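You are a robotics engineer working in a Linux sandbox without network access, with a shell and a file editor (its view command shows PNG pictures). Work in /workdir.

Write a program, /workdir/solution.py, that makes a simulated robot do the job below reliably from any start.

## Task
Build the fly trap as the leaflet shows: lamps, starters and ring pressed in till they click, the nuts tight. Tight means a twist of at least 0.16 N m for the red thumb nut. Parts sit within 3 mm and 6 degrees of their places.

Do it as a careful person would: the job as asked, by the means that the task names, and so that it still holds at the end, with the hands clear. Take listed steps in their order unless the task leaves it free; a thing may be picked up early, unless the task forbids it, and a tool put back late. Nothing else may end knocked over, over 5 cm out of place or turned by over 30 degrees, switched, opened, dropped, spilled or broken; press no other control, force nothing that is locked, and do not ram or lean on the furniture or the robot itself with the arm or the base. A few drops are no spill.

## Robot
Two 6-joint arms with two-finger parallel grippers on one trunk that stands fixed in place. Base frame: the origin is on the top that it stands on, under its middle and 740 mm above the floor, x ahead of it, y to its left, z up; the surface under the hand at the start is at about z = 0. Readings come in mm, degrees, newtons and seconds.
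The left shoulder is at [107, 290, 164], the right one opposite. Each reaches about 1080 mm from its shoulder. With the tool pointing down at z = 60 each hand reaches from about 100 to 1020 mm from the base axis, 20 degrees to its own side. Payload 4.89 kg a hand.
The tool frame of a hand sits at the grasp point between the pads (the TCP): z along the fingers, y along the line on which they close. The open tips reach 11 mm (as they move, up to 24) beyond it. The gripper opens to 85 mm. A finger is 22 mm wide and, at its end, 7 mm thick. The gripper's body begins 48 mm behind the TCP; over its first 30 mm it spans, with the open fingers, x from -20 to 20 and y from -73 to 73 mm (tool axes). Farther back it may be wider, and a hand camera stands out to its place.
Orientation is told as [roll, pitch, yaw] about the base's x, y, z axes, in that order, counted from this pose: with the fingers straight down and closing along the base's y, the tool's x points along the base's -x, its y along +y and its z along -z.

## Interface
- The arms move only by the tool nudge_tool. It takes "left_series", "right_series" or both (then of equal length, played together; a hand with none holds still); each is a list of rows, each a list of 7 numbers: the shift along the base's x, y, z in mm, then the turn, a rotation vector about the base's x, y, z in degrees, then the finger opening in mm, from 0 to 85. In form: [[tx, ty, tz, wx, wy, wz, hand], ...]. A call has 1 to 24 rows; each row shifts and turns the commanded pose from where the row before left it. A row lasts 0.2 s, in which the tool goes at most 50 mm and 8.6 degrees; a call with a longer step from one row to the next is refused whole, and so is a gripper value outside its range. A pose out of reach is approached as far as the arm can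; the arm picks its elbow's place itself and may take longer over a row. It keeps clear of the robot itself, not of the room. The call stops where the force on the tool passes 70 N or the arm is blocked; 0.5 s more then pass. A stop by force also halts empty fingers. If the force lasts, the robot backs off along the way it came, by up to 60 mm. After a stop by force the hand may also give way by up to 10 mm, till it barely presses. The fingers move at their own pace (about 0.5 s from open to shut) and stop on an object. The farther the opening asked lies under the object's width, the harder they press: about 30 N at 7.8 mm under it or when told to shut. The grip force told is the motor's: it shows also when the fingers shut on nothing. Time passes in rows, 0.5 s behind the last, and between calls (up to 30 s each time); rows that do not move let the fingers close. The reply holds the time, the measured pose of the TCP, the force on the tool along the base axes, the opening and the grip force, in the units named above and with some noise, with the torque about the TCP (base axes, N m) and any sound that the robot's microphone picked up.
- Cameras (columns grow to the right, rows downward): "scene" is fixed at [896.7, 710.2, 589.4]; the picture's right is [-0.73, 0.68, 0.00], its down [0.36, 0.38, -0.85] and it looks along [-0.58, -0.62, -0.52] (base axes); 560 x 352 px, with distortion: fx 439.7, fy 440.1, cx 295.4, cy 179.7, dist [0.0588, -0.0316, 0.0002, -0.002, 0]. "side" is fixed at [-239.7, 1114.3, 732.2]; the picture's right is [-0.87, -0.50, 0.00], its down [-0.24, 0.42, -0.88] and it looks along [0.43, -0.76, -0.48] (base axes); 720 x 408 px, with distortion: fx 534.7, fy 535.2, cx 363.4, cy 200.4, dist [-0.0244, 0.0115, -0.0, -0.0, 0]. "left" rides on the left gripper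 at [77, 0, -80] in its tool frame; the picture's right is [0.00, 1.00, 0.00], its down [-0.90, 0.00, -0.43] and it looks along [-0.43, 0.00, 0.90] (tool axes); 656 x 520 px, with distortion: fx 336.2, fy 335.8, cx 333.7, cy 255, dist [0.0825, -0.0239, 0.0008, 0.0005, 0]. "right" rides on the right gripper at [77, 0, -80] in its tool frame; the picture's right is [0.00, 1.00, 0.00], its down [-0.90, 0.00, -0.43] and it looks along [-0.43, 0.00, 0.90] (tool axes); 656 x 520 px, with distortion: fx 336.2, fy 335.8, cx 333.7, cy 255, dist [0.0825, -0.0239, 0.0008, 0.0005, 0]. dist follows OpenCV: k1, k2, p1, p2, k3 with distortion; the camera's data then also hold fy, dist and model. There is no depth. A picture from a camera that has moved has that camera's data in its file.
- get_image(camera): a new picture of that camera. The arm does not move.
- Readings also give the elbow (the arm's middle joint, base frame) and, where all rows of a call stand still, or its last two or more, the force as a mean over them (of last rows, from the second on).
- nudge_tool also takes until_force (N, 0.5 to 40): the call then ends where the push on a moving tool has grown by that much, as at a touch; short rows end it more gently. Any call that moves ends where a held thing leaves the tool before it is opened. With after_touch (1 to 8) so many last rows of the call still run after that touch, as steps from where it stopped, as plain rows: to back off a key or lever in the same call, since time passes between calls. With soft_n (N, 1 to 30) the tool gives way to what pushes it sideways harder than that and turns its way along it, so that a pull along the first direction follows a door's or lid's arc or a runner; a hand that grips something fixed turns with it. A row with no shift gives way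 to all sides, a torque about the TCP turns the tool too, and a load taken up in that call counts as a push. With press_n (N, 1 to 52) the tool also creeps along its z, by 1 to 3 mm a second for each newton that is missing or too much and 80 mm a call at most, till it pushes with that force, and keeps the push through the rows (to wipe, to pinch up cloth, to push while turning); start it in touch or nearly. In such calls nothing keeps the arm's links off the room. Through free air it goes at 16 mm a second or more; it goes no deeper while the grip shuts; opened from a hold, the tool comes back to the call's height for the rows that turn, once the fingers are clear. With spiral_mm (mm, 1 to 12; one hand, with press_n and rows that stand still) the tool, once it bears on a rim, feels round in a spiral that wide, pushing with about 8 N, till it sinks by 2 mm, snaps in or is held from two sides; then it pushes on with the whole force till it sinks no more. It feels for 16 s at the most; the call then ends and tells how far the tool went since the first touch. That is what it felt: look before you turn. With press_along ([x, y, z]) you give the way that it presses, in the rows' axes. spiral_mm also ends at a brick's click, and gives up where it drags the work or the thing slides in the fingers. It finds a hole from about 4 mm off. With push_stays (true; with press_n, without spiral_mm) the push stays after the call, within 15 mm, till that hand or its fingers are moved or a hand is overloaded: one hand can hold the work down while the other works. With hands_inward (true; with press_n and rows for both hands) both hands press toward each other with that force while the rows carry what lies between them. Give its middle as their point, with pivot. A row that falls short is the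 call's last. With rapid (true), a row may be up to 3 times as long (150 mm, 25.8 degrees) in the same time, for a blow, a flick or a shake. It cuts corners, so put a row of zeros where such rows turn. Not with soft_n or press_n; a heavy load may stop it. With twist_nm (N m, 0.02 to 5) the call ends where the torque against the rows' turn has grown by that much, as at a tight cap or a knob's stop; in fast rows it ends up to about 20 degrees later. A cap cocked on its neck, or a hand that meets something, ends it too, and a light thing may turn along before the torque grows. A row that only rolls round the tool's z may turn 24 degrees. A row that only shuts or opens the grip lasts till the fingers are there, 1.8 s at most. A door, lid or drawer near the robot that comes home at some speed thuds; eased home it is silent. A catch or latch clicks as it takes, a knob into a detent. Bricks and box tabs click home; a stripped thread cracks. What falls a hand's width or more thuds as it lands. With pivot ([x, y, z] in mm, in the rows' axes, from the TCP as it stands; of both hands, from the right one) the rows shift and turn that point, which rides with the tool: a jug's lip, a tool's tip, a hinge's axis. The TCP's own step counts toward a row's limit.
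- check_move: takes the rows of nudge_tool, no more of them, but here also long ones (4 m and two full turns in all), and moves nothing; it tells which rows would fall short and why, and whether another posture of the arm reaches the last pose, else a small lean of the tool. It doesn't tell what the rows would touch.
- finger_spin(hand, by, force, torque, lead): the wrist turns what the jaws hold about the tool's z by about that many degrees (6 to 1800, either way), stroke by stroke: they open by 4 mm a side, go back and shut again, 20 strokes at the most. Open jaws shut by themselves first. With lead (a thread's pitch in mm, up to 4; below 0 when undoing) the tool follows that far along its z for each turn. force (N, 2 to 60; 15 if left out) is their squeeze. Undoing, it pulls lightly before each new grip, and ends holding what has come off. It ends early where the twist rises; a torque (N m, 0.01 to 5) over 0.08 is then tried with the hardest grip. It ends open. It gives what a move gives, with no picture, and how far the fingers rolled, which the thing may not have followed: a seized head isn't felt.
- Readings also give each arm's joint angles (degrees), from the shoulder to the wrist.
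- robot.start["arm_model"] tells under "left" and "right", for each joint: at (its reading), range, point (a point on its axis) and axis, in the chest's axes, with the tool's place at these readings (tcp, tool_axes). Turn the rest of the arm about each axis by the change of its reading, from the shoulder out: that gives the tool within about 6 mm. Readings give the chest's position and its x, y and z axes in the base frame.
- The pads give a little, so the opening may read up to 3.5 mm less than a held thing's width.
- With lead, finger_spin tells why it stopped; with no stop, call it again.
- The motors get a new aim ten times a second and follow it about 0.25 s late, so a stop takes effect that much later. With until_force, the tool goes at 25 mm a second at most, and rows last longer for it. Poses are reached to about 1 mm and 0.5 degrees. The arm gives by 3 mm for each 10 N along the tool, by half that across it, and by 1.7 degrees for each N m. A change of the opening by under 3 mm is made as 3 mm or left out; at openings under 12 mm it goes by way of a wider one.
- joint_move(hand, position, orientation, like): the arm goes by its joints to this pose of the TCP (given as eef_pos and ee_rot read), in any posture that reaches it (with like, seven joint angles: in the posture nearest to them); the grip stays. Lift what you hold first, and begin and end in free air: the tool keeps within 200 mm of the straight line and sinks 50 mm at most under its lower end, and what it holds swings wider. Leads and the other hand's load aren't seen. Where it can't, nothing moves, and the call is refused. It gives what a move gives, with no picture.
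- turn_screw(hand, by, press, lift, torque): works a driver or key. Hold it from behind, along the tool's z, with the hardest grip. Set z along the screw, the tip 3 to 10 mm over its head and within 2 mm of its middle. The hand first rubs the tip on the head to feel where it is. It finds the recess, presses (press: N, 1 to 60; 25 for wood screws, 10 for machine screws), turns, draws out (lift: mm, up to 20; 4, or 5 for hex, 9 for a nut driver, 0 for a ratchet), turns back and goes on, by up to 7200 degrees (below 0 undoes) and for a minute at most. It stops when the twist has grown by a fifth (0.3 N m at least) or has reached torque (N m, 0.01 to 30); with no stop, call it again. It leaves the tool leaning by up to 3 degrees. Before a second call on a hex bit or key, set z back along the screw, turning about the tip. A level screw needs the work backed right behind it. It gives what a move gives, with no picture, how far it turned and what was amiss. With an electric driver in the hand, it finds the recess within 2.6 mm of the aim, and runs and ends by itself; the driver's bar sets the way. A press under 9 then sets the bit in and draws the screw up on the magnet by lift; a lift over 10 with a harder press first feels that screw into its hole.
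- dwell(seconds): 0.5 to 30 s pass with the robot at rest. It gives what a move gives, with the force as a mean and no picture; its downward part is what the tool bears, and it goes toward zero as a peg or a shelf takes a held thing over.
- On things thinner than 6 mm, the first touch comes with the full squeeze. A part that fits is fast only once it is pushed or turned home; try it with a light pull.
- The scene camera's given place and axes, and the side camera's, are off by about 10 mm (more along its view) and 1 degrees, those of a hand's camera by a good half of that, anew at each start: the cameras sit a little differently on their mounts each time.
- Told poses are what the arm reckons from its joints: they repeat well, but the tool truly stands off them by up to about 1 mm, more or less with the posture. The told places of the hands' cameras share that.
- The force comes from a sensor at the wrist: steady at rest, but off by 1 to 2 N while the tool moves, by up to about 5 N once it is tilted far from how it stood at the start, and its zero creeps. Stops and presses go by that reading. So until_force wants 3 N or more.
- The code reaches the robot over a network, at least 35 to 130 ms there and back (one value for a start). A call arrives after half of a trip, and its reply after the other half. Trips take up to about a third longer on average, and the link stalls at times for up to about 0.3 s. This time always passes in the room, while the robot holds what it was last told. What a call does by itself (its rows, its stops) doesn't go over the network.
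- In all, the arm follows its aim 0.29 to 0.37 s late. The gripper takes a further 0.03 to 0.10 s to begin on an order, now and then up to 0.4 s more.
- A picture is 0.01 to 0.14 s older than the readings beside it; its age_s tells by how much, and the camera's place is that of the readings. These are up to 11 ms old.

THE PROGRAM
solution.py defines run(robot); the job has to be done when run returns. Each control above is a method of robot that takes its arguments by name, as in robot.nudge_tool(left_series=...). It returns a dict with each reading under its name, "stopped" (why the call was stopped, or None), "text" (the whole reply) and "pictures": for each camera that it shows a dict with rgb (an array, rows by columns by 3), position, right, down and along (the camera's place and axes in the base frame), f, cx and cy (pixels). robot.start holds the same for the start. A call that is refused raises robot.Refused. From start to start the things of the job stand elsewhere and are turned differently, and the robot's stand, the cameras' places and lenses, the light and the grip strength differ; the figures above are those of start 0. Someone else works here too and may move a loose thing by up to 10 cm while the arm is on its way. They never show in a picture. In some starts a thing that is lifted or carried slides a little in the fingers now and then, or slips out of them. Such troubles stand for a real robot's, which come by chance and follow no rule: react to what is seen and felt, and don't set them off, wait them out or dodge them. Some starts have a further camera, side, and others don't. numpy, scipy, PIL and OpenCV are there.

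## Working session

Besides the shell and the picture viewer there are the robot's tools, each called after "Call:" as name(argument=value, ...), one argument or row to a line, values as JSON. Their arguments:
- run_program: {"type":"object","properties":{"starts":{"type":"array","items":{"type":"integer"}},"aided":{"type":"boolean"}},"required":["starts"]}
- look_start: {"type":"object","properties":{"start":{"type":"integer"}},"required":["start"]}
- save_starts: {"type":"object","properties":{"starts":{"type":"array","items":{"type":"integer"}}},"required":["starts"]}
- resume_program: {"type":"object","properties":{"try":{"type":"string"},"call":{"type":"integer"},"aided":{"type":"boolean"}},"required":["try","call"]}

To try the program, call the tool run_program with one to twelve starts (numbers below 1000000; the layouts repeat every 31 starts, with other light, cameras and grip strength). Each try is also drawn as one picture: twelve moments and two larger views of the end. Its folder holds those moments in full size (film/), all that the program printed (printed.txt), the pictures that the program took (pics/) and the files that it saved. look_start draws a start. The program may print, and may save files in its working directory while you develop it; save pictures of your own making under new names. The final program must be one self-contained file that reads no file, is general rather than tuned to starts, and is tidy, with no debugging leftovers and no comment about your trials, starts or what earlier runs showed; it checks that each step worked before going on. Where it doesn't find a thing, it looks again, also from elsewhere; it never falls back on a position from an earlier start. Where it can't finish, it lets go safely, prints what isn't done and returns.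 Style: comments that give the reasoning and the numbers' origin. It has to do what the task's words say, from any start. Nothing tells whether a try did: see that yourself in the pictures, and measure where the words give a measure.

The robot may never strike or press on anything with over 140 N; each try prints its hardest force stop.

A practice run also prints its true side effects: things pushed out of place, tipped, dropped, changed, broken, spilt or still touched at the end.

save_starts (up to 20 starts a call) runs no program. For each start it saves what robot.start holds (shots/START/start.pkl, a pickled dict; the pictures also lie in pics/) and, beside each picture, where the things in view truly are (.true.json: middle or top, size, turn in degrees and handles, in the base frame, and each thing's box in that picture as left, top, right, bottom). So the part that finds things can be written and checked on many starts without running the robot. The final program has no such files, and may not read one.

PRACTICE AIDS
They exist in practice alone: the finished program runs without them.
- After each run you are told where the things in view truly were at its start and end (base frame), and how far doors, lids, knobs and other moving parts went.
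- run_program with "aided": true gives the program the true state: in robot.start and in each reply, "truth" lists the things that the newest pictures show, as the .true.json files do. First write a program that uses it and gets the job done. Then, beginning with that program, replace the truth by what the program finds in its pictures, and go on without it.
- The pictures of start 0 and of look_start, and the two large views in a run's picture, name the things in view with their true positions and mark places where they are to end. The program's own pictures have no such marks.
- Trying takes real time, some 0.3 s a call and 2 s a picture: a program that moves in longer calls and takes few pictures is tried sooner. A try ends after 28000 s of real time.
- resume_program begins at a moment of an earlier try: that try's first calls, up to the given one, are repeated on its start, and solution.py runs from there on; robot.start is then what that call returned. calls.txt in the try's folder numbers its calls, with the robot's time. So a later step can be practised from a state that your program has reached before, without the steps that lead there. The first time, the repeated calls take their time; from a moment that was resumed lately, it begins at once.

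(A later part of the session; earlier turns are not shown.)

Call:
run_program(
  starts=[1,2,3,4,5,6,7,8,9,10,11,13],
  aided=true,
)

```text
start 1: the program ran to its end; ended at 1301 s after 882 calls; force stops 0; side effects: none; picture: runs/026_start1/film.png
truly, at the start (base frame, mm): wide grille middle [477.0, 237.0, 59.0], turned -90.0 degrees; narrow grille middle [405.0, 298.0, 59.0], turned -90.0 degrees; wide grille middle [513.0, 237.0, 59.0], turned -90.0 degrees; narrow grille middle [404.0, 176.0, 59.0], turned -90.0 degrees; yellow trap card middle [441.0, 237.0, 59.0], turned -90.0 degrees; grooved post middle [336.0, 314.0, 72.0], turned -92.0 degrees; grooved post middle [335.0, 278.0, 72.0], turned -92.0 degrees; grooved post middle [333.0, 242.0, 72.0], turned -92.0 degrees; grooved post middle [332.0, 206.0, 72.0], turned -92.0 degrees; fly trap roof middle [449.0, -337.0, 12.0], turned -94.0 degrees; orange catch tray middle [207.0, -54.0, 10.0], turned 8.0 degrees; blue lamp middle [232.0, 153.0, 8.0], turned 10.0 degrees; lamp starter middle [665.0, 101.0, 11.0], turned -82.0 degrees; blue lamp middle [521.0, 9.0, 8.0], turned -64.0 degrees; lamp starter middle [127.0, 305.0, 11.0], turned 23.0 degrees; red thumb nut middle [203.0, -248.0, 8.0], turned 140.0 degrees
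truly, at the end (base frame, mm): wide grille middle [430.0, -50.0, 98.0], turned -90.0 degrees; narrow grille middle [377.0, 44.0, 98.0], turned -1.0 degrees; wide grille middle [324.0, -49.0, 98.0], turned -91.0 degrees; narrow grille middle [376.0, -142.0, 98.0], turned 180.0 degrees; yellow trap card middle [404.0, -50.0, 86.0], turned -91.0 degrees; grooved post middle [323.0, -142.0, 97.0], turned 179.0 degrees; grooved post middle [325.0, 44.0, 97.0], turned -91.0 degrees; grooved post middle [429.0, -143.0, 97.0], turned 179.0 degrees; grooved post middle [431.0, 43.0, 97.0], turned 179.0 degrees; fly trap roof middle [377.0, -49.0, 165.0], turned -91.0 degrees; orange catch tray middle [334.0, -49.0, 16.0], turned -91.0 degrees; blue lamp middle [369.0, -22.0, 86.0], turned 89.0 degrees; lamp starter middle [369.0, 17.0, 55.0], turned 17.0 degrees; blue lamp middle [368.0, -76.0, 86.0], turned -91.0 degrees; red thumb nut middle [428.0, -143.0, 171.0], turned -166.0 degrees; red thumb nut middle [322.0, -142.0, 171.0], turned 28.0 degrees
starter: the starter had to be moved first
nut: the nut slipped out of the fingers
The fly trap is built.

start 2: the program ran to its end; ended at 1339 s after 894 calls; force stops 1, the hardest at 70 N; side effects: none; picture: runs/026_start2/film.png
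truly, at the start (base frame, mm): wide grille middle [467.0, 373.0, 59.0], turned -92.0 degrees; narrow grille middle [396.0, 436.0, 59.0], turned -92.0 degrees; wide grille middle [503.0, 372.0, 59.0], turned -92.0 degrees; narrow grille middle [393.0, 314.0, 59.0], turned -92.0 degrees; yellow trap card middle [431.0, 374.0, 59.0], turned -92.0 degrees; grooved post middle [332.0, 476.0, 72.0], turned -90.0 degrees; grooved post middle [332.0, 440.0, 72.0], turned -90.0 degrees; grooved post middle [332.0, 404.0, 72.0], turned -90.0 degrees; grooved post middle [332.0, 368.0, 72.0], turned -90.0 degrees; fly trap roof middle [425.0, -267.0, 12.0], turned -90.0 degrees; orange catch tray middle [177.0, -25.0, 10.0], turned -89.0 degrees; blue lamp middle [479.0, 551.0, 8.0], turned 115.0 degrees; lamp starter middle [307.0, 573.0, 11.0], turned -154.0 degrees; blue lamp middle [611.0, 130.0, 8.0], turned 24.0 degrees; lamp starter middle [237.0, 245.0, 11.0], turned -168.0 degrees; red thumb nut middle [422.0, -411.0, 8.0], turned 178.0 degrees
truly, at the end (base frame, mm): wide grille middle [429.0, 99.0, 98.0], turned -90.0 degrees; narrow grille middle [375.0, 191.0, 98.0], turned 180.0 degrees; wide grille middle [323.0, 99.0, 98.0], turned -90.0 degrees; narrow grille middle [376.0, 6.0, 98.0], turned 0.0 degrees; yellow trap card middle [404.0, 99.0, 86.0], turned -90.0 degrees; grooved post middle [322.0, 6.0, 97.0], turned 180.0 degrees; grooved post middle [323.0, 192.0, 97.0], turned 180.0 degrees; grooved post middle [428.0, 6.0, 97.0], turned 180.0 degrees; grooved post middle [429.0, 192.0, 97.0], turned 0.0 degrees; fly trap roof middle [376.0, 99.0, 165.0], turned -90.0 degrees; orange catch tray middle [333.0, 99.0, 16.0], turned -90.0 degrees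; blue lamp middle [367.0, 127.0, 86.0], turned -90.0 degrees; lamp starter middle [368.0, 166.0, 55.0], turned 180.0 degrees; blue lamp middle [367.0, 73.0, 86.0], turned -90.0 degrees; lamp starter middle [367.0, 34.0, 55.0], turned 12.0 degrees; red thumb nut middle [428.0, 6.0, 171.0], turned 158.0 degrees
roof: the roof is not where it was
ring: the ring had to be moved first
ring: the fingers did not close on the ring
ring: the ring is not where it was
ring: the fingers did not close on the ring
ring: the ring is not where it was
ring: the fingers did not close on the ring
ring: the ring is not where it was
ring: the ring slipped out of the fingers
Stopped: the ring did not go in within 8 tries. Not done: ring.

start 3: the program ran to its end; ended at 1496 s after 1036 calls; force stops 0; side effects: none; picture: runs/026_start3/film.png
truly, at the start (base frame, mm): wide grille middle [492.0, 232.0, 59.0], turned -91.0 degrees; narrow grille middle [421.0, 295.0, 59.0], turned -91.0 degrees; wide grille middle [528.0, 232.0, 59.0], turned -91.0 degrees; narrow grille middle [419.0, 173.0, 59.0], turned -91.0 degrees; yellow trap card middle [456.0, 233.0, 59.0], turned -91.0 degrees; grooved post middle [358.0, 351.0, 72.0], turned -94.0 degrees; grooved post middle [355.0, 315.0, 72.0], turned -94.0 degrees; grooved post middle [353.0, 279.0, 72.0], turned -94.0 degrees; grooved post middle [351.0, 243.0, 72.0], turned -94.0 degrees; fly trap roof middle [465.0, -325.0, 12.0], turned -90.0 degrees; orange catch tray middle [124.0, -250.0, 10.0], turned -30.0 degrees; blue lamp middle [145.0, -57.0, 8.0], turned -87.0 degrees; lamp starter middle [515.0, 54.0, 11.0], turned 58.0 degrees; blue lamp middle [137.0, 261.0, 8.0], turned 119.0 degrees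; lamp starter middle [251.0, 85.0, 11.0], turned -21.0 degrees; red thumb nut middle [223.0, -316.0, 8.0], turned 148.0 degrees
truly, at the end (base frame, mm): wide grille middle [428.0, -49.0, 98.0], turned -89.0 degrees; narrow grille middle [374.0, 43.0, 98.0], turned 1.0 degrees; wide grille middle [323.0, -50.0, 98.0], turned -89.0 degrees; narrow grille middle [378.0, -142.0, 98.0], turned -179.0 degrees; yellow trap card middle [403.0, -49.0, 86.0], turned -89.0 degrees; grooved post middle [324.0, -143.0, 97.0], turned -89.0 degrees; grooved post middle [321.0, 43.0, 97.0], turned -90.0 degrees; grooved post middle [430.0, -141.0, 97.0], turned -180.0 degrees; grooved post middle [427.0, 44.0, 97.0], turned -179.0 degrees; fly trap roof middle [375.0, -49.0, 165.0], turned 91.0 degrees; orange catch tray middle [333.0, -50.0, 16.0], turned -89.0 degrees; blue lamp middle [366.0, -23.0, 86.0], turned 91.0 degrees; lamp starter middle [368.0, -116.0, 55.0], turned -180.0 degrees; blue lamp middle [367.0, -77.0, 86.0], turned 91.0 degrees; lamp starter middle [366.0, 16.0, 55.0], turned 3.0 degrees; red thumb nut middle [429.0, -142.0, 171.0], turned 174.0 degrees
tray: the fingers did not close on the tray
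tray: the tray had to be moved first
wide grille: the wide grille has turned in the fingers
narrow grille: the narrow grille has turned in the fingers
narrow grille: the narrow grille has turned in the fingers
narrow grille: the narrow grille has turned in the fingers
narrow grille: the narrow grille has turned in the fingers
ring: the ring does not sit in the hand as it should
ring: the ring does not sit in the hand as it should
ring: the ring does not sit in the hand as it should
ring: the ring does not sit in the hand as it should
The fly trap is built.

start 4: the program ran to its end; ended at 1334 s after 899 calls; force stops 0; side effects: none; picture: runs/026_start4/film.png
truly, at the start (base frame, mm): wide grille middle [538.0, 331.0, 59.0], turned -63.0 degrees; narrow grille middle [446.0, 354.0, 59.0], turned -63.0 degrees; wide grille middle [570.0, 348.0, 59.0], turned -63.0 degrees; narrow grille middle [501.0, 245.0, 59.0], turned -63.0 degrees; yellow trap card middle [506.0, 315.0, 59.0], turned -63.0 degrees; grooved post middle [353.0, 447.0, 72.0], turned -90.0 degrees; grooved post middle [353.0, 411.0, 72.0], turned -90.0 degrees; grooved post middle [353.0, 375.0, 72.0], turned -90.0 degrees; grooved post middle [353.0, 339.0, 72.0], turned -90.0 degrees; fly trap roof middle [452.0, -193.0, 12.0], turned -90.0 degrees; orange catch tray middle [172.0, 87.0, 10.0], turned 37.0 degrees; blue lamp middle [220.0, 278.0, 8.0], turned 171.0 degrees; lamp starter middle [544.0, 144.0, 11.0], turned -29.0 degrees; blue lamp middle [286.0, 244.0, 8.0], turned 5.0 degrees; lamp starter middle [97.0, 224.0, 11.0], turned -124.0 degrees; red thumb nut middle [282.0, -183.0, 8.0], turned 106.0 degrees
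truly, at the end (base frame, mm): wide grille middle [429.0, 48.0, 98.0], turned 90.0 degrees; narrow grille middle [376.0, 142.0, 98.0], turned 0.0 degrees; wide grille middle [323.0, 49.0, 98.0], turned -90.0 degrees; narrow grille middle [375.0, -44.0, 98.0], turned -1.0 degrees; yellow trap card middle [403.0, 50.0, 86.0], turned -90.0 degrees; grooved post middle [322.0, -43.0, 97.0], turned 90.0 degrees; grooved post middle [322.0, 143.0, 97.0], turned 178.0 degrees; grooved post middle [428.0, -44.0, 97.0], turned 0.0 degrees; grooved post middle [428.0, 142.0, 97.0], turned 0.0 degrees; fly trap roof middle [375.0, 49.0, 165.0], turned -90.0 degrees; orange catch tray middle [333.0, 49.0, 16.0], turned -90.0 degrees; blue lamp middle [367.0, 23.0, 86.0], turned 90.0 degrees; lamp starter middle [367.0, 116.0, 55.0], turned 8.0 degrees; blue lamp middle [367.0, 77.0, 86.0], turned 90.0 degrees; lamp starter middle [367.0, -16.0, 55.0], turned 0.0 degrees; red thumb nut middle [322.0, -43.0, 171.0], turned 134.0 degrees
wide grille: the wide grille slipped out of the fingers
narrow grille: the narrow grille has turned in the fingers
ring: the fingers did not close on the ring
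ring: the ring is not where it was
ring: the fingers did not close on the ring
ring: the ring is not where it was
ring: the fingers did not close on the ring
ring: the fingers did not close on the ring
ring: the ring is not where it was
ring: the fingers did not close on the ring
Stopped: the ring did not go in within 8 tries. Not done: ring.

start 5: the program ran to its end; ended at 1338 s after 870 calls; force stops 0; side effects: none; picture: runs/026_start5/film.png
truly, at the start (base frame, mm): wide grille middle [511.0, 168.0, 59.0], turned -97.0 degrees; narrow grille middle [447.0, 237.0, 59.0], turned -97.0 degrees; wide grille middle [547.0, 164.0, 59.0], turned -97.0 degrees; narrow grille middle [433.0, 116.0, 59.0], turned -97.0 degrees; yellow trap card middle [476.0, 173.0, 59.0], turned -97.0 degrees; grooved post middle [370.0, 292.0, 72.0], turned -94.0 degrees; grooved post middle [368.0, 256.0, 72.0], turned -94.0 degrees; grooved post middle [365.0, 220.0, 72.0], turned -94.0 degrees; grooved post middle [362.0, 184.0, 72.0], turned -94.0 degrees; fly trap roof middle [465.0, -425.0, 12.0], turned -90.0 degrees; orange catch tray middle [122.0, -235.0, 10.0], turned -172.0 degrees; blue lamp middle [86.0, 161.0, 8.0], turned 105.0 degrees; lamp starter middle [236.0, -110.0, 11.0], turned 40.0 degrees; blue lamp middle [101.0, -90.0, 8.0], turned -66.0 degrees; lamp starter middle [258.0, 266.0, 11.0], turned -161.0 degrees; red thumb nut middle [285.0, -467.0, 8.0], turned -13.0 degrees
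truly, at the end (base frame, mm): wide grille middle [429.0, -151.0, 98.0], turned -91.0 degrees; narrow grille middle [377.0, -57.0, 98.0], turned -1.0 degrees; wide grille middle [323.0, -149.0, 98.0], turned -91.0 degrees; narrow grille middle [375.0, -242.0, 98.0], turned 179.0 degrees; yellow trap card middle [403.0, -150.0, 86.0], turned -90.0 degrees; grooved post middle [322.0, -242.0, 97.0], turned 179.0 degrees; grooved post middle [323.0, -55.0, 97.0], turned 178.0 degrees; grooved post middle [428.0, -243.0, 97.0], turned 179.0 degrees; grooved post middle [429.0, -57.0, 97.0], turned 179.0 degrees; fly trap roof middle [376.0, -149.0, 165.0], turned 89.0 degrees; orange catch tray middle [333.0, -149.0, 16.0], turned -90.0 degrees; blue lamp middle [367.0, -176.0, 86.0], turned 90.0 degrees; lamp starter middle [368.0, -83.0, 55.0], turned 152.0 degrees; blue lamp middle [367.0, -122.0, 86.0], turned -91.0 degrees; lamp starter middle [366.0, -215.0, 55.0], turned -2.0 degrees; red thumb nut middle [427.0, -242.0, 171.0], turned 17.0 degrees
ring: the ring had to be moved first
ring: the ring does not sit in the hand as it should
The fly trap is built.

start 6: the program ran to its end; ended at 1266 s after 839 calls; force stops 0; side effects: none; picture: runs/026_start6/film.png
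truly, at the start (base frame, mm): wide grille middle [553.0, 216.0, 59.0], turned -117.0 degrees; narrow grille middle [516.0, 303.0, 59.0], turned -117.0 degrees; wide grille middle [585.0, 200.0, 59.0], turned -117.0 degrees; narrow grille middle [461.0, 194.0, 59.0], turned -117.0 degrees; yellow trap card middle [521.0, 232.0, 59.0], turned -117.0 degrees; grooved post middle [318.0, 322.0, 72.0], turned -81.0 degrees; grooved post middle [324.0, 286.0, 72.0], turned -81.0 degrees; grooved post middle [329.0, 251.0, 72.0], turned -81.0 degrees; grooved post middle [335.0, 215.0, 72.0], turned -81.0 degrees; fly trap roof middle [454.0, -349.0, 12.0], turned -91.0 degrees; orange catch tray middle [285.0, -304.0, 10.0], turned -160.0 degrees; blue lamp middle [204.0, 24.0, 8.0], turned 86.0 degrees; lamp starter middle [155.0, 270.0, 11.0], turned 117.0 degrees; blue lamp middle [407.0, 472.0, 8.0], turned -89.0 degrees; lamp starter middle [204.0, -176.0, 11.0], turned -136.0 degrees; red thumb nut middle [201.0, -487.0, 8.0], turned 133.0 degrees
truly, at the end (base frame, mm): wide grille middle [429.0, -50.0, 98.0], turned -90.0 degrees; narrow grille middle [375.0, 42.0, 98.0], turned -180.0 degrees; wide grille middle [322.0, -50.0, 98.0], turned -90.0 degrees; narrow grille middle [375.0, -142.0, 98.0], turned 0.0 degrees; yellow trap card middle [403.0, -50.0, 86.0], turned 90.0 degrees; grooved post middle [323.0, -143.0, 97.0], turned 180.0 degrees; grooved post middle [322.0, 43.0, 97.0], turned -90.0 degrees; grooved post middle [428.0, -143.0, 97.0], turned 179.0 degrees; grooved post middle [428.0, 43.0, 97.0], turned -180.0 degrees; fly trap roof middle [375.0, -50.0, 165.0], turned 90.0 degrees; orange catch tray middle [333.0, -49.0, 16.0], turned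 -90.0 degrees; blue lamp middle [367.0, -23.0, 86.0], turned 90.0 degrees; lamp starter middle [367.0, 16.0, 55.0], turned -1.0 degrees; blue lamp middle [367.0, -77.0, 86.0], turned -90.0 degrees; lamp starter middle [367.0, -116.0, 55.0], turned 1.0 degrees; red thumb nut middle [322.0, -143.0, 171.0], turned -172.0 degrees
The fly trap is built.

start 7: the program ran to its end; ended at 1451 s after 938 calls; force stops 0; side effects: none; picture: runs/026_start7/film.png
truly, at the start (base frame, mm): wide grille middle [598.0, 189.0, 59.0], turned -86.0 degrees; narrow grille middle [522.0, 244.0, 59.0], turned -86.0 degrees; wide grille middle [634.0, 191.0, 59.0], turned -86.0 degrees; narrow grille middle [531.0, 122.0, 59.0], turned -86.0 degrees; yellow trap card middle [562.0, 186.0, 59.0], turned -86.0 degrees; grooved post middle [410.0, 312.0, 72.0], turned -96.0 degrees; grooved post middle [406.0, 277.0, 72.0], turned -96.0 degrees; grooved post middle [402.0, 241.0, 72.0], turned -96.0 degrees; grooved post middle [398.0, 205.0, 72.0], turned -96.0 degrees; fly trap roof middle [465.0, -325.0, 12.0], turned -90.0 degrees; orange catch tray middle [262.0, -287.0, 10.0], turned 27.0 degrees; blue lamp middle [361.0, 455.0, 8.0], turned -110.0 degrees; lamp starter middle [189.0, 70.0, 11.0], turned -78.0 degrees; blue lamp middle [99.0, 245.0, 8.0], turned -38.0 degrees; lamp starter middle [147.0, 332.0, 11.0], turned -134.0 degrees; red thumb nut middle [322.0, -412.0, 8.0], turned 70.0 degrees
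truly, at the end (base frame, mm): wide grille middle [425.0, -55.0, 98.0], turned -90.0 degrees; narrow grille middle [372.0, 38.0, 98.0], turned 0.0 degrees; wide grille middle [319.0, -56.0, 98.0], turned -90.0 degrees; narrow grille middle [372.0, -148.0, 98.0], turned 0.0 degrees; yellow trap card middle [401.0, -55.0, 86.0], turned -90.0 degrees; grooved post middle [319.0, -148.0, 97.0], turned -90.0 degrees; grooved post middle [319.0, 38.0, 97.0], turned 0.0 degrees; grooved post middle [425.0, -148.0, 97.0], turned 180.0 degrees; grooved post middle [426.0, 38.0, 97.0], turned -179.0 degrees; fly trap roof middle [372.0, -55.0, 165.0], turned 90.0 degrees; orange catch tray middle [330.0, -54.0, 16.0], turned -90.0 degrees; blue lamp middle [364.0, -28.0, 86.0], turned -90.0 degrees; lamp starter middle [365.0, 11.0, 55.0], turned 158.0 degrees; blue lamp middle [364.0, -82.0, 86.0], turned 90.0 degrees; lamp starter middle [364.0, -121.0, 55.0], turned -14.0 degrees; red thumb nut middle [425.0, -148.0, 171.0], turned 133.0 degrees
lamp: the lamp is not where it was
starter: the starter had to be moved first
post: the post does not sit in the hand as it should
post: the post does not sit in the hand as it should
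post: the post does not go in
The fly trap is built.

start 8: the program ran to its end; ended at 1645 s after 1112 calls; force stops 0; side effects: ft eye is still touched; picture: runs/026_start8/film.png
truly, at the start (base frame, mm): wide grille middle [544.0, 329.0, 59.0], turned -83.0 degrees; narrow grille middle [466.0, 381.0, 59.0], turned -83.0 degrees; wide grille middle [580.0, 333.0, 59.0], turned -83.0 degrees; narrow grille middle [480.0, 260.0, 59.0], turned -83.0 degrees; yellow trap card middle [509.0, 325.0, 59.0], turned -83.0 degrees; grooved post middle [346.0, 456.0, 72.0], turned -87.0 degrees; grooved post middle [348.0, 420.0, 72.0], turned -87.0 degrees; grooved post middle [349.0, 384.0, 72.0], turned -87.0 degrees; grooved post middle [351.0, 348.0, 72.0], turned -87.0 degrees; fly trap roof middle [399.0, -225.0, 12.0], turned -82.0 degrees; orange catch tray middle [160.0, -74.0, 10.0], turned -174.0 degrees; blue lamp middle [359.0, 184.0, 8.0], turned -98.0 degrees; lamp starter middle [124.0, 143.0, 11.0], turned 32.0 degrees; blue lamp middle [209.0, 65.0, 8.0], turned 149.0 degrees; lamp starter middle [280.0, 259.0, 11.0], turned -145.0 degrees; red thumb nut middle [247.0, -237.0, 8.0], turned 86.0 degrees
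truly, at the end (base frame, mm): wide grille middle [421.0, 52.0, 98.0], turned -87.0 degrees; narrow grille middle [362.0, 141.0, 98.0], turned 3.0 degrees; wide grille middle [315.0, 46.0, 98.0], turned -87.0 degrees; narrow grille middle [372.0, -44.0, 98.0], turned 3.0 degrees; yellow trap card middle [395.0, 50.0, 86.0], turned -87.0 degrees; grooved post middle [320.0, -46.0, 97.0], turned -177.0 degrees; grooved post middle [310.0, 139.0, 97.0], turned -177.0 degrees; grooved post middle [425.0, -41.0, 97.0], turned 3.0 degrees; grooved post middle [416.0, 145.0, 97.0], turned 3.0 degrees; fly trap roof middle [366.0, 49.0, 165.0], turned -87.0 degrees; orange catch tray middle [323.0, 48.0, 16.0], turned -87.0 degrees; blue lamp middle [360.0, 22.0, 86.0], turned 93.0 degrees; lamp starter middle [363.0, -17.0, 55.0], turned -164.0 degrees; blue lamp middle [358.0, 76.0, 86.0], turned 93.0 degrees; lamp starter middle [356.0, 115.0, 55.0], turned 171.0 degrees; red thumb nut middle [415.0, 145.0, 172.0], turned 49.0 degrees
tray: the tray slipped out of the fingers
lamp: the lamp had to be moved first
post: the post slipped out of the fingers
ring: the ring does not go in
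ring: the ring does not go in
ring: the ring does not go in
ring: the ring does not sit in the hand as it should
ring: the ring does not go in
ring: the ring has turned in the fingers
ring: the ring does not sit in the hand as it should
ring: the ring does not go in
Stopped: the ring did not go in within 8 tries. Not done: ring.
the right hand could not be cleared: there is no spot to set the ring down

start 9: the program ran to its end; ended at 1326 s after 883 calls; force stops 0; side effects: none; picture: runs/026_start9/film.png
truly, at the start (base frame, mm): wide grille middle [490.0, 176.0, 59.0], turned -90.0 degrees; narrow grille middle [418.0, 237.0, 59.0], turned -90.0 degrees; wide grille middle [526.0, 176.0, 59.0], turned -90.0 degrees; narrow grille middle [418.0, 115.0, 59.0], turned -90.0 degrees; yellow trap card middle [454.0, 176.0, 59.0], turned -90.0 degrees; grooved post middle [362.0, 311.0, 72.0], turned -95.0 degrees; grooved post middle [358.0, 276.0, 72.0], turned -95.0 degrees; grooved post middle [355.0, 240.0, 72.0], turned -95.0 degrees; grooved post middle [352.0, 204.0, 72.0], turned -95.0 degrees; fly trap roof middle [465.0, -375.0, 12.0], turned -90.0 degrees; orange catch tray middle [240.0, -356.0, 10.0], turned -87.0 degrees; blue lamp middle [267.0, -64.0, 8.0], turned 159.0 degrees; lamp starter middle [126.0, 132.0, 11.0], turned -48.0 degrees; blue lamp middle [268.0, 57.0, 8.0], turned -19.0 degrees; lamp starter middle [503.0, -26.0, 11.0], turned 2.0 degrees; red thumb nut middle [296.0, -266.0, 8.0], turned 52.0 degrees
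truly, at the end (base frame, mm): wide grille middle [428.0, -102.0, 98.0], turned -90.0 degrees; narrow grille middle [374.0, -8.0, 98.0], turned 180.0 degrees; wide grille middle [322.0, -101.0, 98.0], turned -90.0 degrees; narrow grille middle [376.0, -194.0, 98.0], turned -180.0 degrees; yellow trap card middle [403.0, -101.0, 86.0], turned -90.0 degrees; grooved post middle [322.0, -194.0, 97.0], turned 180.0 degrees; grooved post middle [322.0, -8.0, 97.0], turned 180.0 degrees; grooved post middle [428.0, -194.0, 97.0], turned 180.0 degrees; grooved post middle [428.0, -8.0, 97.0], turned -180.0 degrees; fly trap roof middle [376.0, -101.0, 165.0], turned 90.0 degrees; orange catch tray middle [333.0, -100.0, 16.0], turned -90.0 degrees; blue lamp middle [367.0, -127.0, 86.0], turned -90.0 degrees; lamp starter middle [367.0, -34.0, 55.0], turned 179.0 degrees; blue lamp middle [367.0, -73.0, 86.0], turned 90.0 degrees; lamp starter middle [367.0, -166.0, 55.0], turned 148.0 degrees; red thumb nut middle [428.0, -193.0, 171.0], turned -7.0 degrees
tray: the tray had to be moved first
starter: the starter had to be moved first
The fly trap is built.

start 10: the program ran to its end; ended at 1477 s after 960 calls; force stops 0; side effects: none; picture: runs/026_start10/film.png
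truly, at the start (base frame, mm): wide grille middle [465.0, 223.0, 59.0], turned -91.0 degrees; narrow grille middle [394.0, 286.0, 59.0], turned -91.0 degrees; wide grille middle [501.0, 222.0, 59.0], turned -91.0 degrees; narrow grille middle [392.0, 164.0, 59.0], turned -91.0 degrees; yellow trap card middle [429.0, 224.0, 59.0], turned -91.0 degrees; grooved post middle [335.0, 340.0, 72.0], turned -90.0 degrees; grooved post middle [335.0, 304.0, 72.0], turned -90.0 degrees; grooved post middle [335.0, 268.0, 72.0], turned -90.0 degrees; grooved post middle [335.0, 232.0, 72.0], turned -90.0 degrees; fly trap roof middle [452.0, -377.0, 12.0], turned -86.0 degrees; orange catch tray middle [100.0, -129.0, 10.0], turned -136.0 degrees; blue lamp middle [180.0, 62.0, 8.0], turned 6.0 degrees; lamp starter middle [231.0, -20.0, 11.0], turned 91.0 degrees; blue lamp middle [632.0, 142.0, 8.0], turned -161.0 degrees; lamp starter middle [564.0, 165.0, 11.0], turned -69.0 degrees; red thumb nut middle [219.0, -69.0, 8.0], turned -68.0 degrees
truly, at the end (base frame, mm): wide grille middle [428.0, -49.0, 98.0], turned -90.0 degrees; narrow grille middle [375.0, 43.0, 98.0], turned 0.0 degrees; wide grille middle [323.0, -50.0, 98.0], turned -90.0 degrees; narrow grille middle [375.0, -142.0, 98.0], turned -180.0 degrees; yellow trap card middle [406.0, -49.0, 86.0], turned -90.0 degrees; grooved post middle [323.0, -142.0, 97.0], turned -90.0 degrees; grooved post middle [322.0, 44.0, 97.0], turned -90.0 degrees; grooved post middle [429.0, -142.0, 97.0], turned 179.0 degrees; grooved post middle [429.0, 44.0, 97.0], turned -180.0 degrees; fly trap roof middle [376.0, -49.0, 165.0], turned -90.0 degrees; orange catch tray middle [333.0, -49.0, 16.0], turned -90.0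 degrees; blue lamp middle [367.0, -22.0, 86.0], turned 90.0 degrees; lamp starter middle [367.0, 17.0, 55.0], turned -166.0 degrees; blue lamp middle [367.0, -76.0, 86.0], turned -90.0 degrees; lamp starter middle [368.0, -115.0, 55.0], turned -154.0 degrees; red thumb nut middle [429.0, -142.0, 171.0], turned -73.0 degrees
tray: the fingers did not close on the tray
tray: the tray had to be moved first
starter: the starter had to be moved first
ring: the ring does not sit in the hand as it should
ring: the ring does not sit in the hand as it should
ring: the ring does not sit in the hand as it should
The fly trap is built.

start 11: the program ran to its end; ended at 1869 s after 1213 calls; force stops 0; side effects: none; picture: runs/026_start11/film.png
truly, at the start (base frame, mm): wide grille middle [496.0, 221.0, 59.0], turned -105.0 degrees; narrow grille middle [443.0, 299.0, 59.0], turned -105.0 degrees; wide grille middle [531.0, 212.0, 59.0], turned -105.0 degrees; narrow grille middle [410.0, 182.0, 59.0], turned -105.0 degrees; yellow trap card middle [461.0, 231.0, 59.0], turned -105.0 degrees; grooved post middle [329.0, 329.0, 72.0], turned -89.0 degrees; grooved post middle [330.0, 293.0, 72.0], turned -89.0 degrees; grooved post middle [330.0, 257.0, 72.0], turned -89.0 degrees; grooved post middle [331.0, 221.0, 72.0], turned -89.0 degrees; fly trap roof middle [434.0, -295.0, 12.0], turned -91.0 degrees; orange catch tray middle [416.0, -548.0, 10.0], turned 70.0 degrees; blue lamp middle [397.0, 411.0, 8.0], turned -82.0 degrees; lamp starter middle [58.0, 165.0, 11.0], turned -144.0 degrees; blue lamp middle [197.0, 12.0, 8.0], turned 175.0 degrees; lamp starter middle [156.0, 371.0, 11.0], turned 80.0 degrees; red thumb nut middle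 [190.0, -530.0, 8.0], turned -31.0 degrees
truly, at the end (base frame, mm): wide grille middle [428.0, -51.0, 98.0], turned -90.0 degrees; narrow grille middle [376.0, 42.0, 98.0], turned 0.0 degrees; wide grille middle [323.0, -51.0, 98.0], turned -90.0 degrees; narrow grille middle [376.0, -143.0, 98.0], turned -180.0 degrees; yellow trap card middle [407.0, -50.0, 86.0], turned -90.0 degrees; grooved post middle [324.0, -144.0, 97.0], turned -180.0 degrees; grooved post middle [323.0, 43.0, 97.0], turned -90.0 degrees; grooved post middle [429.0, -143.0, 97.0], turned -180.0 degrees; grooved post middle [428.0, 43.0, 97.0], turned -179.0 degrees; fly trap roof middle [376.0, -49.0, 165.0], turned -90.0 degrees; orange catch tray middle [332.0, -50.0, 16.0], turned -89.0 degrees; blue lamp middle [368.0, -77.0, 86.0], turned -90.0 degrees; lamp starter middle [368.0, 16.0, 55.0], turned -164.0 degrees; blue lamp middle [368.0, -23.0, 86.0], turned 90.0 degrees; red thumb nut middle [323.0, -143.0, 171.0], turned 23.0 degrees; red thumb nut middle [429.0, -143.0, 171.0], turned 46.0 degrees
starter: the starter had to be moved first
starter: the starter had to be moved first
starter: the starter had to be moved first
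starter: the starter had to be moved first
starter: the right arm did not arrive (out of reach)
starter: the starter had to be moved first
narrow grille: the narrow grille has turned in the fingers
narrow grille: the narrow grille has turned in the fingers
roof: the roof slipped out of the fingers
nut: the nut can't be put in as it is held
ring: the ring does not sit in the hand as it should
ring: the ring does not go in
The fly trap is built.

start 13: the program ran to its end; ended at 1409 s after 890 calls; force stops 0; side effects: none; picture: runs/026_start13/film.png
truly, at the start (base frame, mm): wide grille middle [423.0, 259.0, 59.0], turned -85.0 degrees; narrow grille middle [346.0, 314.0, 59.0], turned -85.0 degrees; wide grille middle [459.0, 262.0, 59.0], turned -85.0 degrees; narrow grille middle [356.0, 192.0, 59.0], turned -85.0 degrees; yellow trap card middle [387.0, 256.0, 59.0], turned -85.0 degrees; grooved post middle [272.0, 394.0, 72.0], turned -90.0 degrees; grooved post middle [272.0, 358.0, 72.0], turned -90.0 degrees; grooved post middle [272.0, 322.0, 72.0], turned -90.0 degrees; grooved post middle [272.0, 286.0, 72.0], turned -90.0 degrees; fly trap roof middle [411.0, -261.0, 12.0], turned -89.0 degrees; orange catch tray middle [52.0, -292.0, 10.0], turned 82.0 degrees; blue lamp middle [171.0, 94.0, 8.0], turned 137.0 degrees; lamp starter middle [519.0, 243.0, 11.0], turned -33.0 degrees; blue lamp middle [169.0, -23.0, 8.0], turned -97.0 degrees; lamp starter middle [18.0, 175.0, 11.0], turned -93.0 degrees; red thumb nut middle [219.0, -98.0, 8.0], turned 13.0 degrees
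truly, at the end (base frame, mm): wide grille middle [378.0, -1.0, 98.0], turned -90.0 degrees; narrow grille middle [325.0, 93.0, 98.0], turned -180.0 degrees; wide grille middle [273.0, 0.0, 98.0], turned -90.0 degrees; narrow grille middle [326.0, -93.0, 98.0], turned -180.0 degrees; yellow trap card middle [353.0, 0.0, 86.0], turned -90.0 degrees; grooved post middle [273.0, -93.0, 97.0], turned 89.0 degrees; grooved post middle [273.0, 92.0, 97.0], turned -90.0 degrees; grooved post middle [379.0, -93.0, 97.0], turned -180.0 degrees; grooved post middle [378.0, 93.0, 97.0], turned -90.0 degrees; fly trap roof middle [326.0, 0.0, 165.0], turned -90.0 degrees; orange catch tray middle [283.0, 0.0, 16.0], turned -90.0 degrees; blue lamp middle [317.0, 27.0, 86.0], turned 90.0 degrees; lamp starter middle [317.0, -66.0, 55.0], turned -57.0 degrees; blue lamp middle [317.0, -27.0, 86.0], turned 90.0 degrees; lamp starter middle [317.0, 66.0, 55.0], turned -180.0 degrees; red thumb nut middle [378.0, 93.0, 171.0], turned -34.0 degrees
tray: the fingers did not close on the tray
tray: the tray had to be moved first
starter: the starter is not where it was
starter: the starter had to be moved first
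The fly trap is built.
```

```bash
cd /workdir; for k in 4 6 9; do echo "== $k"; sed -n '/SEAT 19/,$p' runs/026_start$k/log.txt | cut -c1-190 | grep -v STATE | head -40; done
```

```text
== 4
[795 1169s c72] SEAT 19 ring build_in real 2097
[799 1176s c73]     fit_resting < look_again [799] [0.9] 110 [ 0.16  1.06 -0.08 -0.   -0.   -0.06] +- [0.13 0.1  0.35 0.15 0.15 0.44]
[804 1186s c73] build_in:2222 / take:2191 / move_aside:2100 / wrapper:2415 / pick:1606 / grasp:1577
[804 1186s c73] PRINT ring: the fingers did not close on the ring
[808 1188s c74]     fit_resting < look_again [808] [0.44] 107 [-5.72 -3.82 -0.   -0.    0.    3.69] +- [0.23 0.23 0.39 0.15 0.15 0.89]
[808 1188s c74] build_in:2222 / take:2191 / move_aside:2100 / wrapper:2415 / pick:1600
[808 1188s c74] PRINT ring: the ring is not where it was
[812 1192s c74]     fit_resting < look_again [812] [1.] 31 [-9.78 -4.18  0.   -0.   -0.   -2.39] +- [0.66 0.74 0.4  0.15 0.15 5.59]
[812 1192s c74]   found ring [199.85 448.16   7.3 ] [-0.98 -0.   -0.2 ]
[816 1197s c75]     fit_resting < look_again [816] [0.9] 110 [ 0.5   0.64 -0.04 -0.   -0.   -0.02] +- [0.13 0.09 0.35 0.15 0.15 0.43]
[821 1206s c75] build_in:2222 / take:2191 / move_aside:2100 / wrapper:2415 / pick:1606 / grasp:1577
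[821 1206s c75] PRINT ring: the fingers did not close on the ring
[825 1213s c76]     fit_resting < look_again [825] [0.27] 100 [-3.09  1.55  0.    0.   -0.    4.14] +- [0.7  0.45 0.39 0.15 0.15 1.07]
[825 1213s c76] build_in:2222 / take:2191 / move_aside:2100 / wrapper:2415 / pick:1600
[825 1213s c76] PRINT ring: the ring is not where it was
[830 1222s c76]     fit_resting < look_again [830] [0.19] 16 [-6.11 -4.37 -0.   -0.    0.    0.02] +- [ 2.96  2.51  0.4   0.15  0.15 15.85]
[837 1233s c77]     fit_resting < look_again [837] [0.57] 51 [-7.23 -4.94 -0.    0.   -0.    7.93] +- [0.71 0.7  0.4  0.15 0.15 2.93]
[837 1233s c77]   found ring [188.49 447.11   7.4 ] [-0.98 -0.   -0.2 ]
[845 1252s c78]     fit_resting < look_again [845] [0.76] 88 [-1.21 -0.45  0.01 -0.01 -0.01 -0.49] +- [0.6  0.48 0.35 0.15 0.15 1.02]
[850 1261s c78] build_in:2222 / take:2191 / move_aside:2100 / wrapper:2415 / pick:1606 / grasp:1577
[850 1261s c78] PRINT ring: the fingers did not close on the ring
[854 1268s c79]     fit_resting < look_again [854] [0.9] 112 [ 0.95  0.55 -0.07 -0.   -0.    9.2 ] +- [0.12 0.1  0.35 0.15 0.15 0.43]
[858 1271s c79]     fit_resting < look_again [858] [0.91] 109 [-0.01  0.15 -0.07 -0.   -0.    0.02] +- [0.12 0.1  0.35 0.15 0.15 0.43]
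[863 1280s c79] build_in:2222 / take:2191 / move_aside:2100 / wrapper:2415 / pick:1606 / grasp:1577
[863 1280s c79] PRINT ring: the fingers did not close on the ring
[867 1282s c80]     fit_resting < look_again [867] [0.1] 107 [ 0.26 -1.74 -0.   -0.   -0.   -5.69] +- [0.48 0.51 0.4  0.15 0.15 2.41]
[867 1282s c80] build_in:2222 / take:2191 / move_aside:2100 / wrapper:2415 / pick:1600
[867 1282s c80] PRINT ring: the ring is not where it was
[882 1302s c81]     fit_resting < look_again [882] [0.12] 50 [ 6.32 -3.73 -0.    0.   -0.    2.  ] +- [1.25 1.56 0.4  0.15 0.15 6.94]
[882 1302s c81]   found ring [172.72 438.94   7.39] [-0.98 -0.   -0.2 ]
[890 1320s c82]     fit_resting < look_again [890] [0.64] 88 [-0.64 -0.46  0.   -0.01 -0.    0.38] +- [0.68 0.42 0.35 0.15 0.15 1.5 ]
[895 1329s c82] build_in:2222 / take:2191 / move_aside:2100 / wrapper:2415 / pick:1606 / grasp:1577
[895 1329s c82] PRINT ring: the fingers did not close on the ring
[895 1329s c82] PRINT Stopped: the ring did not go in within 8 tries. Not done: ring.
[899 1334s c82] END real 2316
== 6
[788 1191s c68] SEAT 19 ring build_in real 1999
[792 1196s c68]     fit_resting < look_again [792] [0.78] 98 [-0.68  0.48  0.03 -0.01 -0.01  0.37] +- [0.29 0.16 0.38 0.15 0.15 0.6 ]
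[796 1203s c68]   picked left 9.9 cost 0.0 F [ 0.5 -0.6 -0.8]
[807 1218s c68]     fit_held < measure_grip [805, 807] [0.73 0.44] 139 [-0.22 -0.    0.2   0.   -0.76  0.  ] +- [0.27 0.17 0.22 0.05 0.34 0.15]
[807 1218s c68]     fit_held < <genexpr> [805, 807] [0.82 0.44] 139 [-0.06  0.01  0.33 -0.   -1.13  0.  ] +- [0.26 0.18 0.23 0.05 0.34 0.15]
[807 1218s c68]     fit_held < <genexpr> [805, 807] [0.39 0.21] 89 [11.34  0.    4.3   0.    1.57 -0.  ] +- [0.64 0.2  1.06 0.05 1.72 0.15]
[807 1218s c68]     fit_held < <genexpr> [805, 807] [0.28 0.31] 79 [ 4.79  0.02 -6.86 -0.   -1.15  0.  ] +- [0.74 0.19 1.   0.05 1.2  0.15]
[807 1218s c68]     fit_held < <genexpr> [805, 807] [0.44 0.21] 155 [-6.92  0.   11.3   0.    2.99 -0.  ] +- [0.37 0.18 0.51 0.05 0.76 0.15]
[807 1218s c68]     fit_held < <genexpr> [805, 807] [0.7 0.3] 73 [  9.5    0.   -15.84  -0.    -2.41   0.  ] +- [0.32 0.18 0.41 0.05 0.47 0.15]
[807 1218s c68]     fit_resting < hand_over [807] [0.42] 106 [-0.12  0.    0.02 -0.07  0.03  0.  ] +- [0.95 1.11 1.   0.42 0.81 0.87]
[812 1226s c68]   handed to right 6.7
[816 1236s c69]   hover right watched True [  0.11   0.7  198.13   0.21  -0.02 179.92]
[820 1238s c69]     fit_trap < place_trap [818] [0.   0.93 0.   0.   0.   0.  ] 230 [-0.24 -0.1  -0.18 -0.01  0.01  0.  ] +- [0.13 0.31 0.1  0.1  0.17 0.05]
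[820 1238s c69]     fit_trap < sight [820] [0.68 0.89 0.1  0.32 0.   0.  ] 406 [-0.19  0.18 -0.07  0.07  0.26 -0.13] +- [0.18 0.1  0.11 0.11 0.06 0.11]
[820 1238s c69]     fit_held < measure_grip [818, 820] [1.   0.51] 46 [-1.01  0.01 -0.26 -0.    0.64  0.  ] +- [0.37 0.17 0.39 0.05 0.79 0.15]
[820 1238s c69]     fit_held < <genexpr> [818, 820] [1.  0.4] 43 [-0.17  0.   -0.32 -0.   -0.64  0.  ] +- [0.39 0.18 0.4  0.05 0.98 0.15]
[820 1238s c69]     fit_held < <genexpr> [818, 820] [0.  0.2] 44 [ 0.51  0.    2.48  0.    0.22 -0.  ] +- [0.46 0.2  0.77 0.05 2.02 0.15]
[820 1238s c69]     fit_held < <genexpr> [818, 820] [0.71 0.18] 41 [-4.87  0.   -6.23 -0.   -0.08  0.  ] +- [0.63 0.19 1.03 0.05 1.41 0.15]
[820 1238s c69]     fit_held < <genexpr> [818, 820] [0.55 0.27] 55 [-0.37 -0.04 -1.45  0.   -0.04 -0.01] +- [0.43 0.18 0.63 0.05 1.6  0.15]
[820 1238s c69]     fit_held < <genexpr> [818, 820] [0.42 0.16] 102 [ 0.46 -0.12  2.23  0.    0.85 -0.02] +- [0.48 0.13 0.78 0.05 1.69 0.15]
[825 1243s c70]     fit_trap < place_trap [823] [0.   0.95 0.   0.   0.   0.  ] 217 [ 0.01 -0.16  0.13  0.01  0.01 -0.01] +- [0.11 0.26 0.08 0.09 0.16 0.05]
[825 1243s c70]     fit_trap < sight [825] [0.65 0.89 0.15 0.34 0.   0.  ] 384 [-0.19  0.34 -0.22  0.06  0.24 -0.12] +- [0.18 0.1  0.12 0.11 0.07 0.11]
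[825 1243s c70]     fit_held < measure_grip [823, 825] [0.29 0.67] 43 [ 0.05 -0.   -0.11  0.    0.21  0.  ] +- [0.29 0.2  0.41 0.05 0.72 0.15]
[825 1243s c70]     fit_held < <genexpr> [823, 825] [0.14 0.65] 44 [ 0.04 -0.   -0.12  0.    0.29  0.  ] +- [0.31 0.2  0.42 0.05 0.8  0.15]
[825 1243s c70]     fit_held < <genexpr> [823, 825] [0.  0.4] 46 [ 6.14 -0.    0.08 -0.    0.59 -0.  ] +- [0.88 0.2  0.51 0.05 1.74 0.15]
[825 1243s c70]     fit_held < <genexpr> [823, 825] [0.62 0.33] 69 [-4.93 -0.01  5.25  0.    0.33 -0.  ] +- [0.6  0.17 0.55 0.05 1.38 0.15]
[825 1243s c70]     fit_held < <genexpr> [823, 825] [0.11 0.27] 103 [12.48 -0.01  2.27  0.    0.43 -0.  ] +- [0.6  0.19 0.42 0.05 1.29 0.15]
[825 1243s c70]     fit_held < <genexpr> [823, 825] [0.38 0.24] 71 [-11.93  -0.02   2.45   0.    -0.49  -0.  ] +- [0.86 0.18 0.6  0.05 1.75 0.15]
[828 1251s c70]    stop on way to -4: out 2.7 [  0.12   0.2  164.87   0.03  -0.1  179.93] F [ 2.   -0.81  0.6 ]
[829 1254s c70]   > right nudge_tool ['heard: snap', 'stopped in row 13 (right hand): touch']
[829 1254s c70]    stop on way to -14: out 1.8 [  0.22   0.36 163.96   0.04   0.37 179.93] F [ 1.5 -0.5  0.4]
[835 1260s c71]     fit_trap < place_trap [833] [0.   0.96 0.   0.   0.   0.  ] 236 [ 0.14  0.52 -0.16  0.    0.   -0.01] +- [0.15 0.29 0.11 0.11 0.2  0.05]
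[835 1260s c71]     fit_trap < sight [835] [0.67 0.92 0.1  0.32 0.   0.  ] 373 [-0.2  -0.2  -0.03  0.05  0.21 -0.14] +- [0.18 0.1  0.12 0.11 0.07 0.11]
[835 1260s c71]     fit_resting < look_at_seat [833, 835] [0.86 0.7 ] 153 [ 0.24 -0.15  1.22 -0.11 -0.04 -0.58] +- [0.11 0.44 0.7  0.9  0.34 0.74]
[835 1260s c71]     fit_resting < look_at_seat [833, 835] [0.87 0.67] 153 [ 0.24 -0.44 -2.18 -0.23  0.01 -0.53] +- [0.1  0.43 0.69 0.9  0.33 0.73]
[835 1260s c71]     fit_resting < look_at_seat [833, 835] [0.64 0.15] 195 [ 0.31 -0.67 -1.67 -0.06 -0.2  -0.2 ] +- [0.15 0.72 1.25 1.34 0.44 0.65]
[835 1260s c71]   seat out 1.2
[835 1260s c71] PRINT The fly trap is built.
[839 1266s c71] END real 2154
== 9
[821 1232s c75] SEAT 19 ring build_in real 2078
[828 1247s c76]     fit_resting < look_again [828] [0.8] 111 [-0.49  0.32  0.02 -0.   -0.   -0.19] +- [0.1  0.14 0.34 0.15 0.15 0.44]
[832 1254s c76]   picked right 9.5 cost 0.0 F [ 0.  -0.6 -0.5]
[841 1266s c76]     fit_held < measure_grip [839, 841] [0.8  0.45] 285 [-0.65  0.14  0.11 -0.    1.44  0.04] +- [0.08 0.09 0.24 0.05 0.37 0.13]
[841 1266s c76]     fit_held < <genexpr> [839, 841] [0.72 0.5 ] 287 [-0.68  0.11  0.33 -0.    2.05  0.04] +- [0.08 0.09 0.24 0.05 0.38 0.13]
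[841 1266s c76]     fit_held < <genexpr> [839, 841] [0.65 0.27] 282 [ 0.71  0.1  -5.12 -0.    4.26  0.03] +- [0.23 0.09 0.59 0.05 0.92 0.14]
[841 1266s c76]     fit_held < <genexpr> [839, 841] [0.81 0.32] 283 [-1.07  0.22  2.88 -0.   -6.56  0.07] +- [0.08 0.09 0.38 0.05 0.57 0.14]
[841 1266s c77]     fit_held < <genexpr> [839, 841] [0.49 0.15] 317 [  4.97   0.06 -12.62  -0.     2.3    0.03] +- [0.46 0.09 0.66 0.05 1.13 0.14]
[841 1266s c77]     fit_held < <genexpr> [839, 841] [0.44 0.17] 299 [-2.13  0.19 12.13  0.   -2.59  0.06] +- [0.2  0.1  0.69 0.05 1.18 0.14]
[841 1266s c77]     fit_resting < hand_over [841] [0.5] 109 [ 0.06  0.18  0.35  0.34 -0.29 -0.25] +- [0.91 1.11 0.98 0.39 0.86 0.89]
[846 1274s c77]   handed to left 6.8
[853 1288s c77]   hover left watched True [ -0.1   -0.01 198.19  -0.18   0.15   0.34]
[857 1290s c77]     fit_trap < place_trap [855] [0.   0.93 0.   0.   0.   0.  ] 222 [-0.06 -0.32 -0.52 -0.02  0.01  0.15] +- [0.14 0.31 0.1  0.11 0.18 0.06]
[857 1290s c78]     fit_trap < sight [857] [0.44 0.91 0.   0.   0.88 0.59] 396 [ 0.44 -0.03  0.27 -0.05 -0.33 -0.03] +- [0.15 0.09 0.11 0.11 0.06 0.12]
[857 1290s c78]     fit_held < measure_grip [855, 857] [1.   0.48] 45 [-0.27  0.03 -0.21 -0.   -0.14 -0.  ] +- [0.28 0.18 0.61 0.05 0.89 0.15]
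[857 1290s c78]     fit_held < <genexpr> [855, 857] [0.6  0.56] 48 [-0.21  0.02 -0.29 -0.    0.91  0.  ] +- [0.29 0.18 0.58 0.05 1.04 0.15]
[857 1290s c78]     fit_held < <genexpr> [855, 857] [0.   0.18] 56 [-9.3  -0.   -1.04 -0.   -0.3   0.  ] +- [0.42 0.2  0.71 0.05 1.64 0.15]
[857 1290s c78]     fit_held < <genexpr> [855, 857] [0.   0.13] 67 [-9.82 -0.    1.67  0.   -0.06  0.  ] +- [0.39 0.2  0.83 0.05 2.3  0.15]
[857 1290s c78]     fit_held < <genexpr> [855, 857] [0.  0.2] 54 [-10.94  -0.    -0.66   0.     0.03   0.  ] +- [0.45 0.2  0.65 0.05 1.19 0.15]
[857 1290s c78]     fit_held < <genexpr> [855, 857] [0.4  0.04] 97 [-4.85 -0.09 11.5   0.   -0.15 -0.01] +- [0.84 0.15 0.97 0.05 2.02 0.15]
[862 1295s c78]     fit_trap < place_trap [860] [0.   0.93 0.   0.   0.   0.  ] 212 [-0.06  0.36 -0.   -0.06 -0.02  0.  ] +- [0.12 0.26 0.09 0.1  0.17 0.06]
[862 1295s c78]     fit_trap < sight [862] [0.35 0.9  0.   0.   0.88 0.56] 374 [ 0.47 -0.42  0.28 -0.02 -0.31 -0.05] +- [0.15 0.09 0.11 0.11 0.06 0.12]
[862 1295s c78]     fit_held < measure_grip [860, 862] [0.4  0.41] 44 [ 0.17 -0.01  0.17  0.    0.04  0.  ] +- [0.66 0.19 0.45 0.05 1.21 0.15]
[862 1295s c78]     fit_held < <genexpr> [860, 862] [0.2  0.55] 45 [ 1.16  0.    0.23 -0.   -1.61 -0.  ] +- [0.43 0.19 0.43 0.05 0.96 0.15]
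[862 1295s c78]     fit_held < <genexpr> [860, 862] [0.28 0.38] 66 [ 7.63 -0.01 -0.3   0.   -1.15 -0.  ] +- [0.38 0.19 0.6  0.05 1.19 0.15]
[862 1295s c79]     fit_held < <genexpr> [860, 862] [0.65 0.2 ] 61 [-4.72  0.01  5.34 -0.    0.09  0.  ] +- [0.57 0.17 0.57 0.05 1.36 0.15]
[862 1295s c79]     fit_held < <genexpr> [860, 862] [0.14 0.26] 108 [12.09 -0.01  2.07  0.    0.73 -0.  ] +- [0.72 0.17 0.61 0.05 1.69 0.15]
[862 1295s c79]     fit_held < <genexpr> [860, 862] [0.15 0.34] 71 [-11.33  -0.     2.43   0.    -1.53  -0.  ] +- [0.52 0.18 0.45 0.05 1.18 0.15]
[867 1299s c79]     fit_trap < place_trap [865] [0.   0.93 0.   0.   0.   0.  ] 206 [ 0.07  0.11  0.37 -0.01 -0.02  0.  ] +- [0.14 0.32 0.09 0.1  0.19 0.06]
[867 1299s c79]     fit_trap < sight [867] [0.39 0.9  0.   0.   0.88 0.61] 374 [ 0.44 -0.46 -0.12 -0.   -0.29 -0.04] +- [0.15 0.09 0.11 0.11 0.06 0.12]
[867 1299s c79]     fit_held < measure_grip [865, 867] [0.2  0.57] 45 [ 0.    0.01  0.06 -0.   -0.1  -0.  ] +- [0.38 0.19 0.41 0.05 0.81 0.15]
[867 1299s c79]     fit_held < <genexpr> [865, 867] [0.2  0.57] 45 [ 0.02  0.01  0.07 -0.   -0.17 -0.  ] +- [0.43 0.19 0.43 0.05 0.95 0.15]
[867 1299s c79]     fit_held < <genexpr> [865, 867] [0.31 0.38] 63 [ 6.38  0.02 -1.53 -0.   -0.2   0.  ] +- [0.37 0.17 0.61 0.05 1.05 0.15]
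[867 1299s c79]     fit_held < <genexpr> [865, 867] [0.68 0.21] 64 [-4.05 -0.05  2.66  0.   -1.09 -0.  ] +- [0.51 0.15 0.66 0.05 1.16 0.15]
[867 1299s c79]     fit_held < <genexpr> [865, 867] [0.  0.1] 41 [-11.     0.    -4.38   0.    -0.13  -0.  ] +- [0.55 0.2  1.52 0.05 2.28 0.15]
[867 1299s c79]     fit_held < <genexpr> [865, 867] [0.63 0.17] 77 [-10.15  -0.04   3.72   0.    -0.72  -0.  ] +- [0.65 0.16 0.46 0.05 1.5  0.15]
[870 1307s c79]    stop on way to -4: out 3.0 [ -0.07  -0.22 165.2   -0.05  -0.12   0.29] F [-0.61 -0.5   1.9 ]
[872 1311s c79]    stop on way to -4: out 2.7 [ -0.06  -0.02 164.9   -0.05  -0.12  -0.21] F [-0.81  0.1   2.2 ]
[873 1314s c79]   > left nudge_tool ['heard: snap', 'stopped in row 14 (left hand): touch']
[873 1314s c79]    stop on way to -14: out 1.4 [ -0.25  -0.12 163.59  -0.55  -0.12  -0.21] F [-0.81  0.    1.6 ]
```

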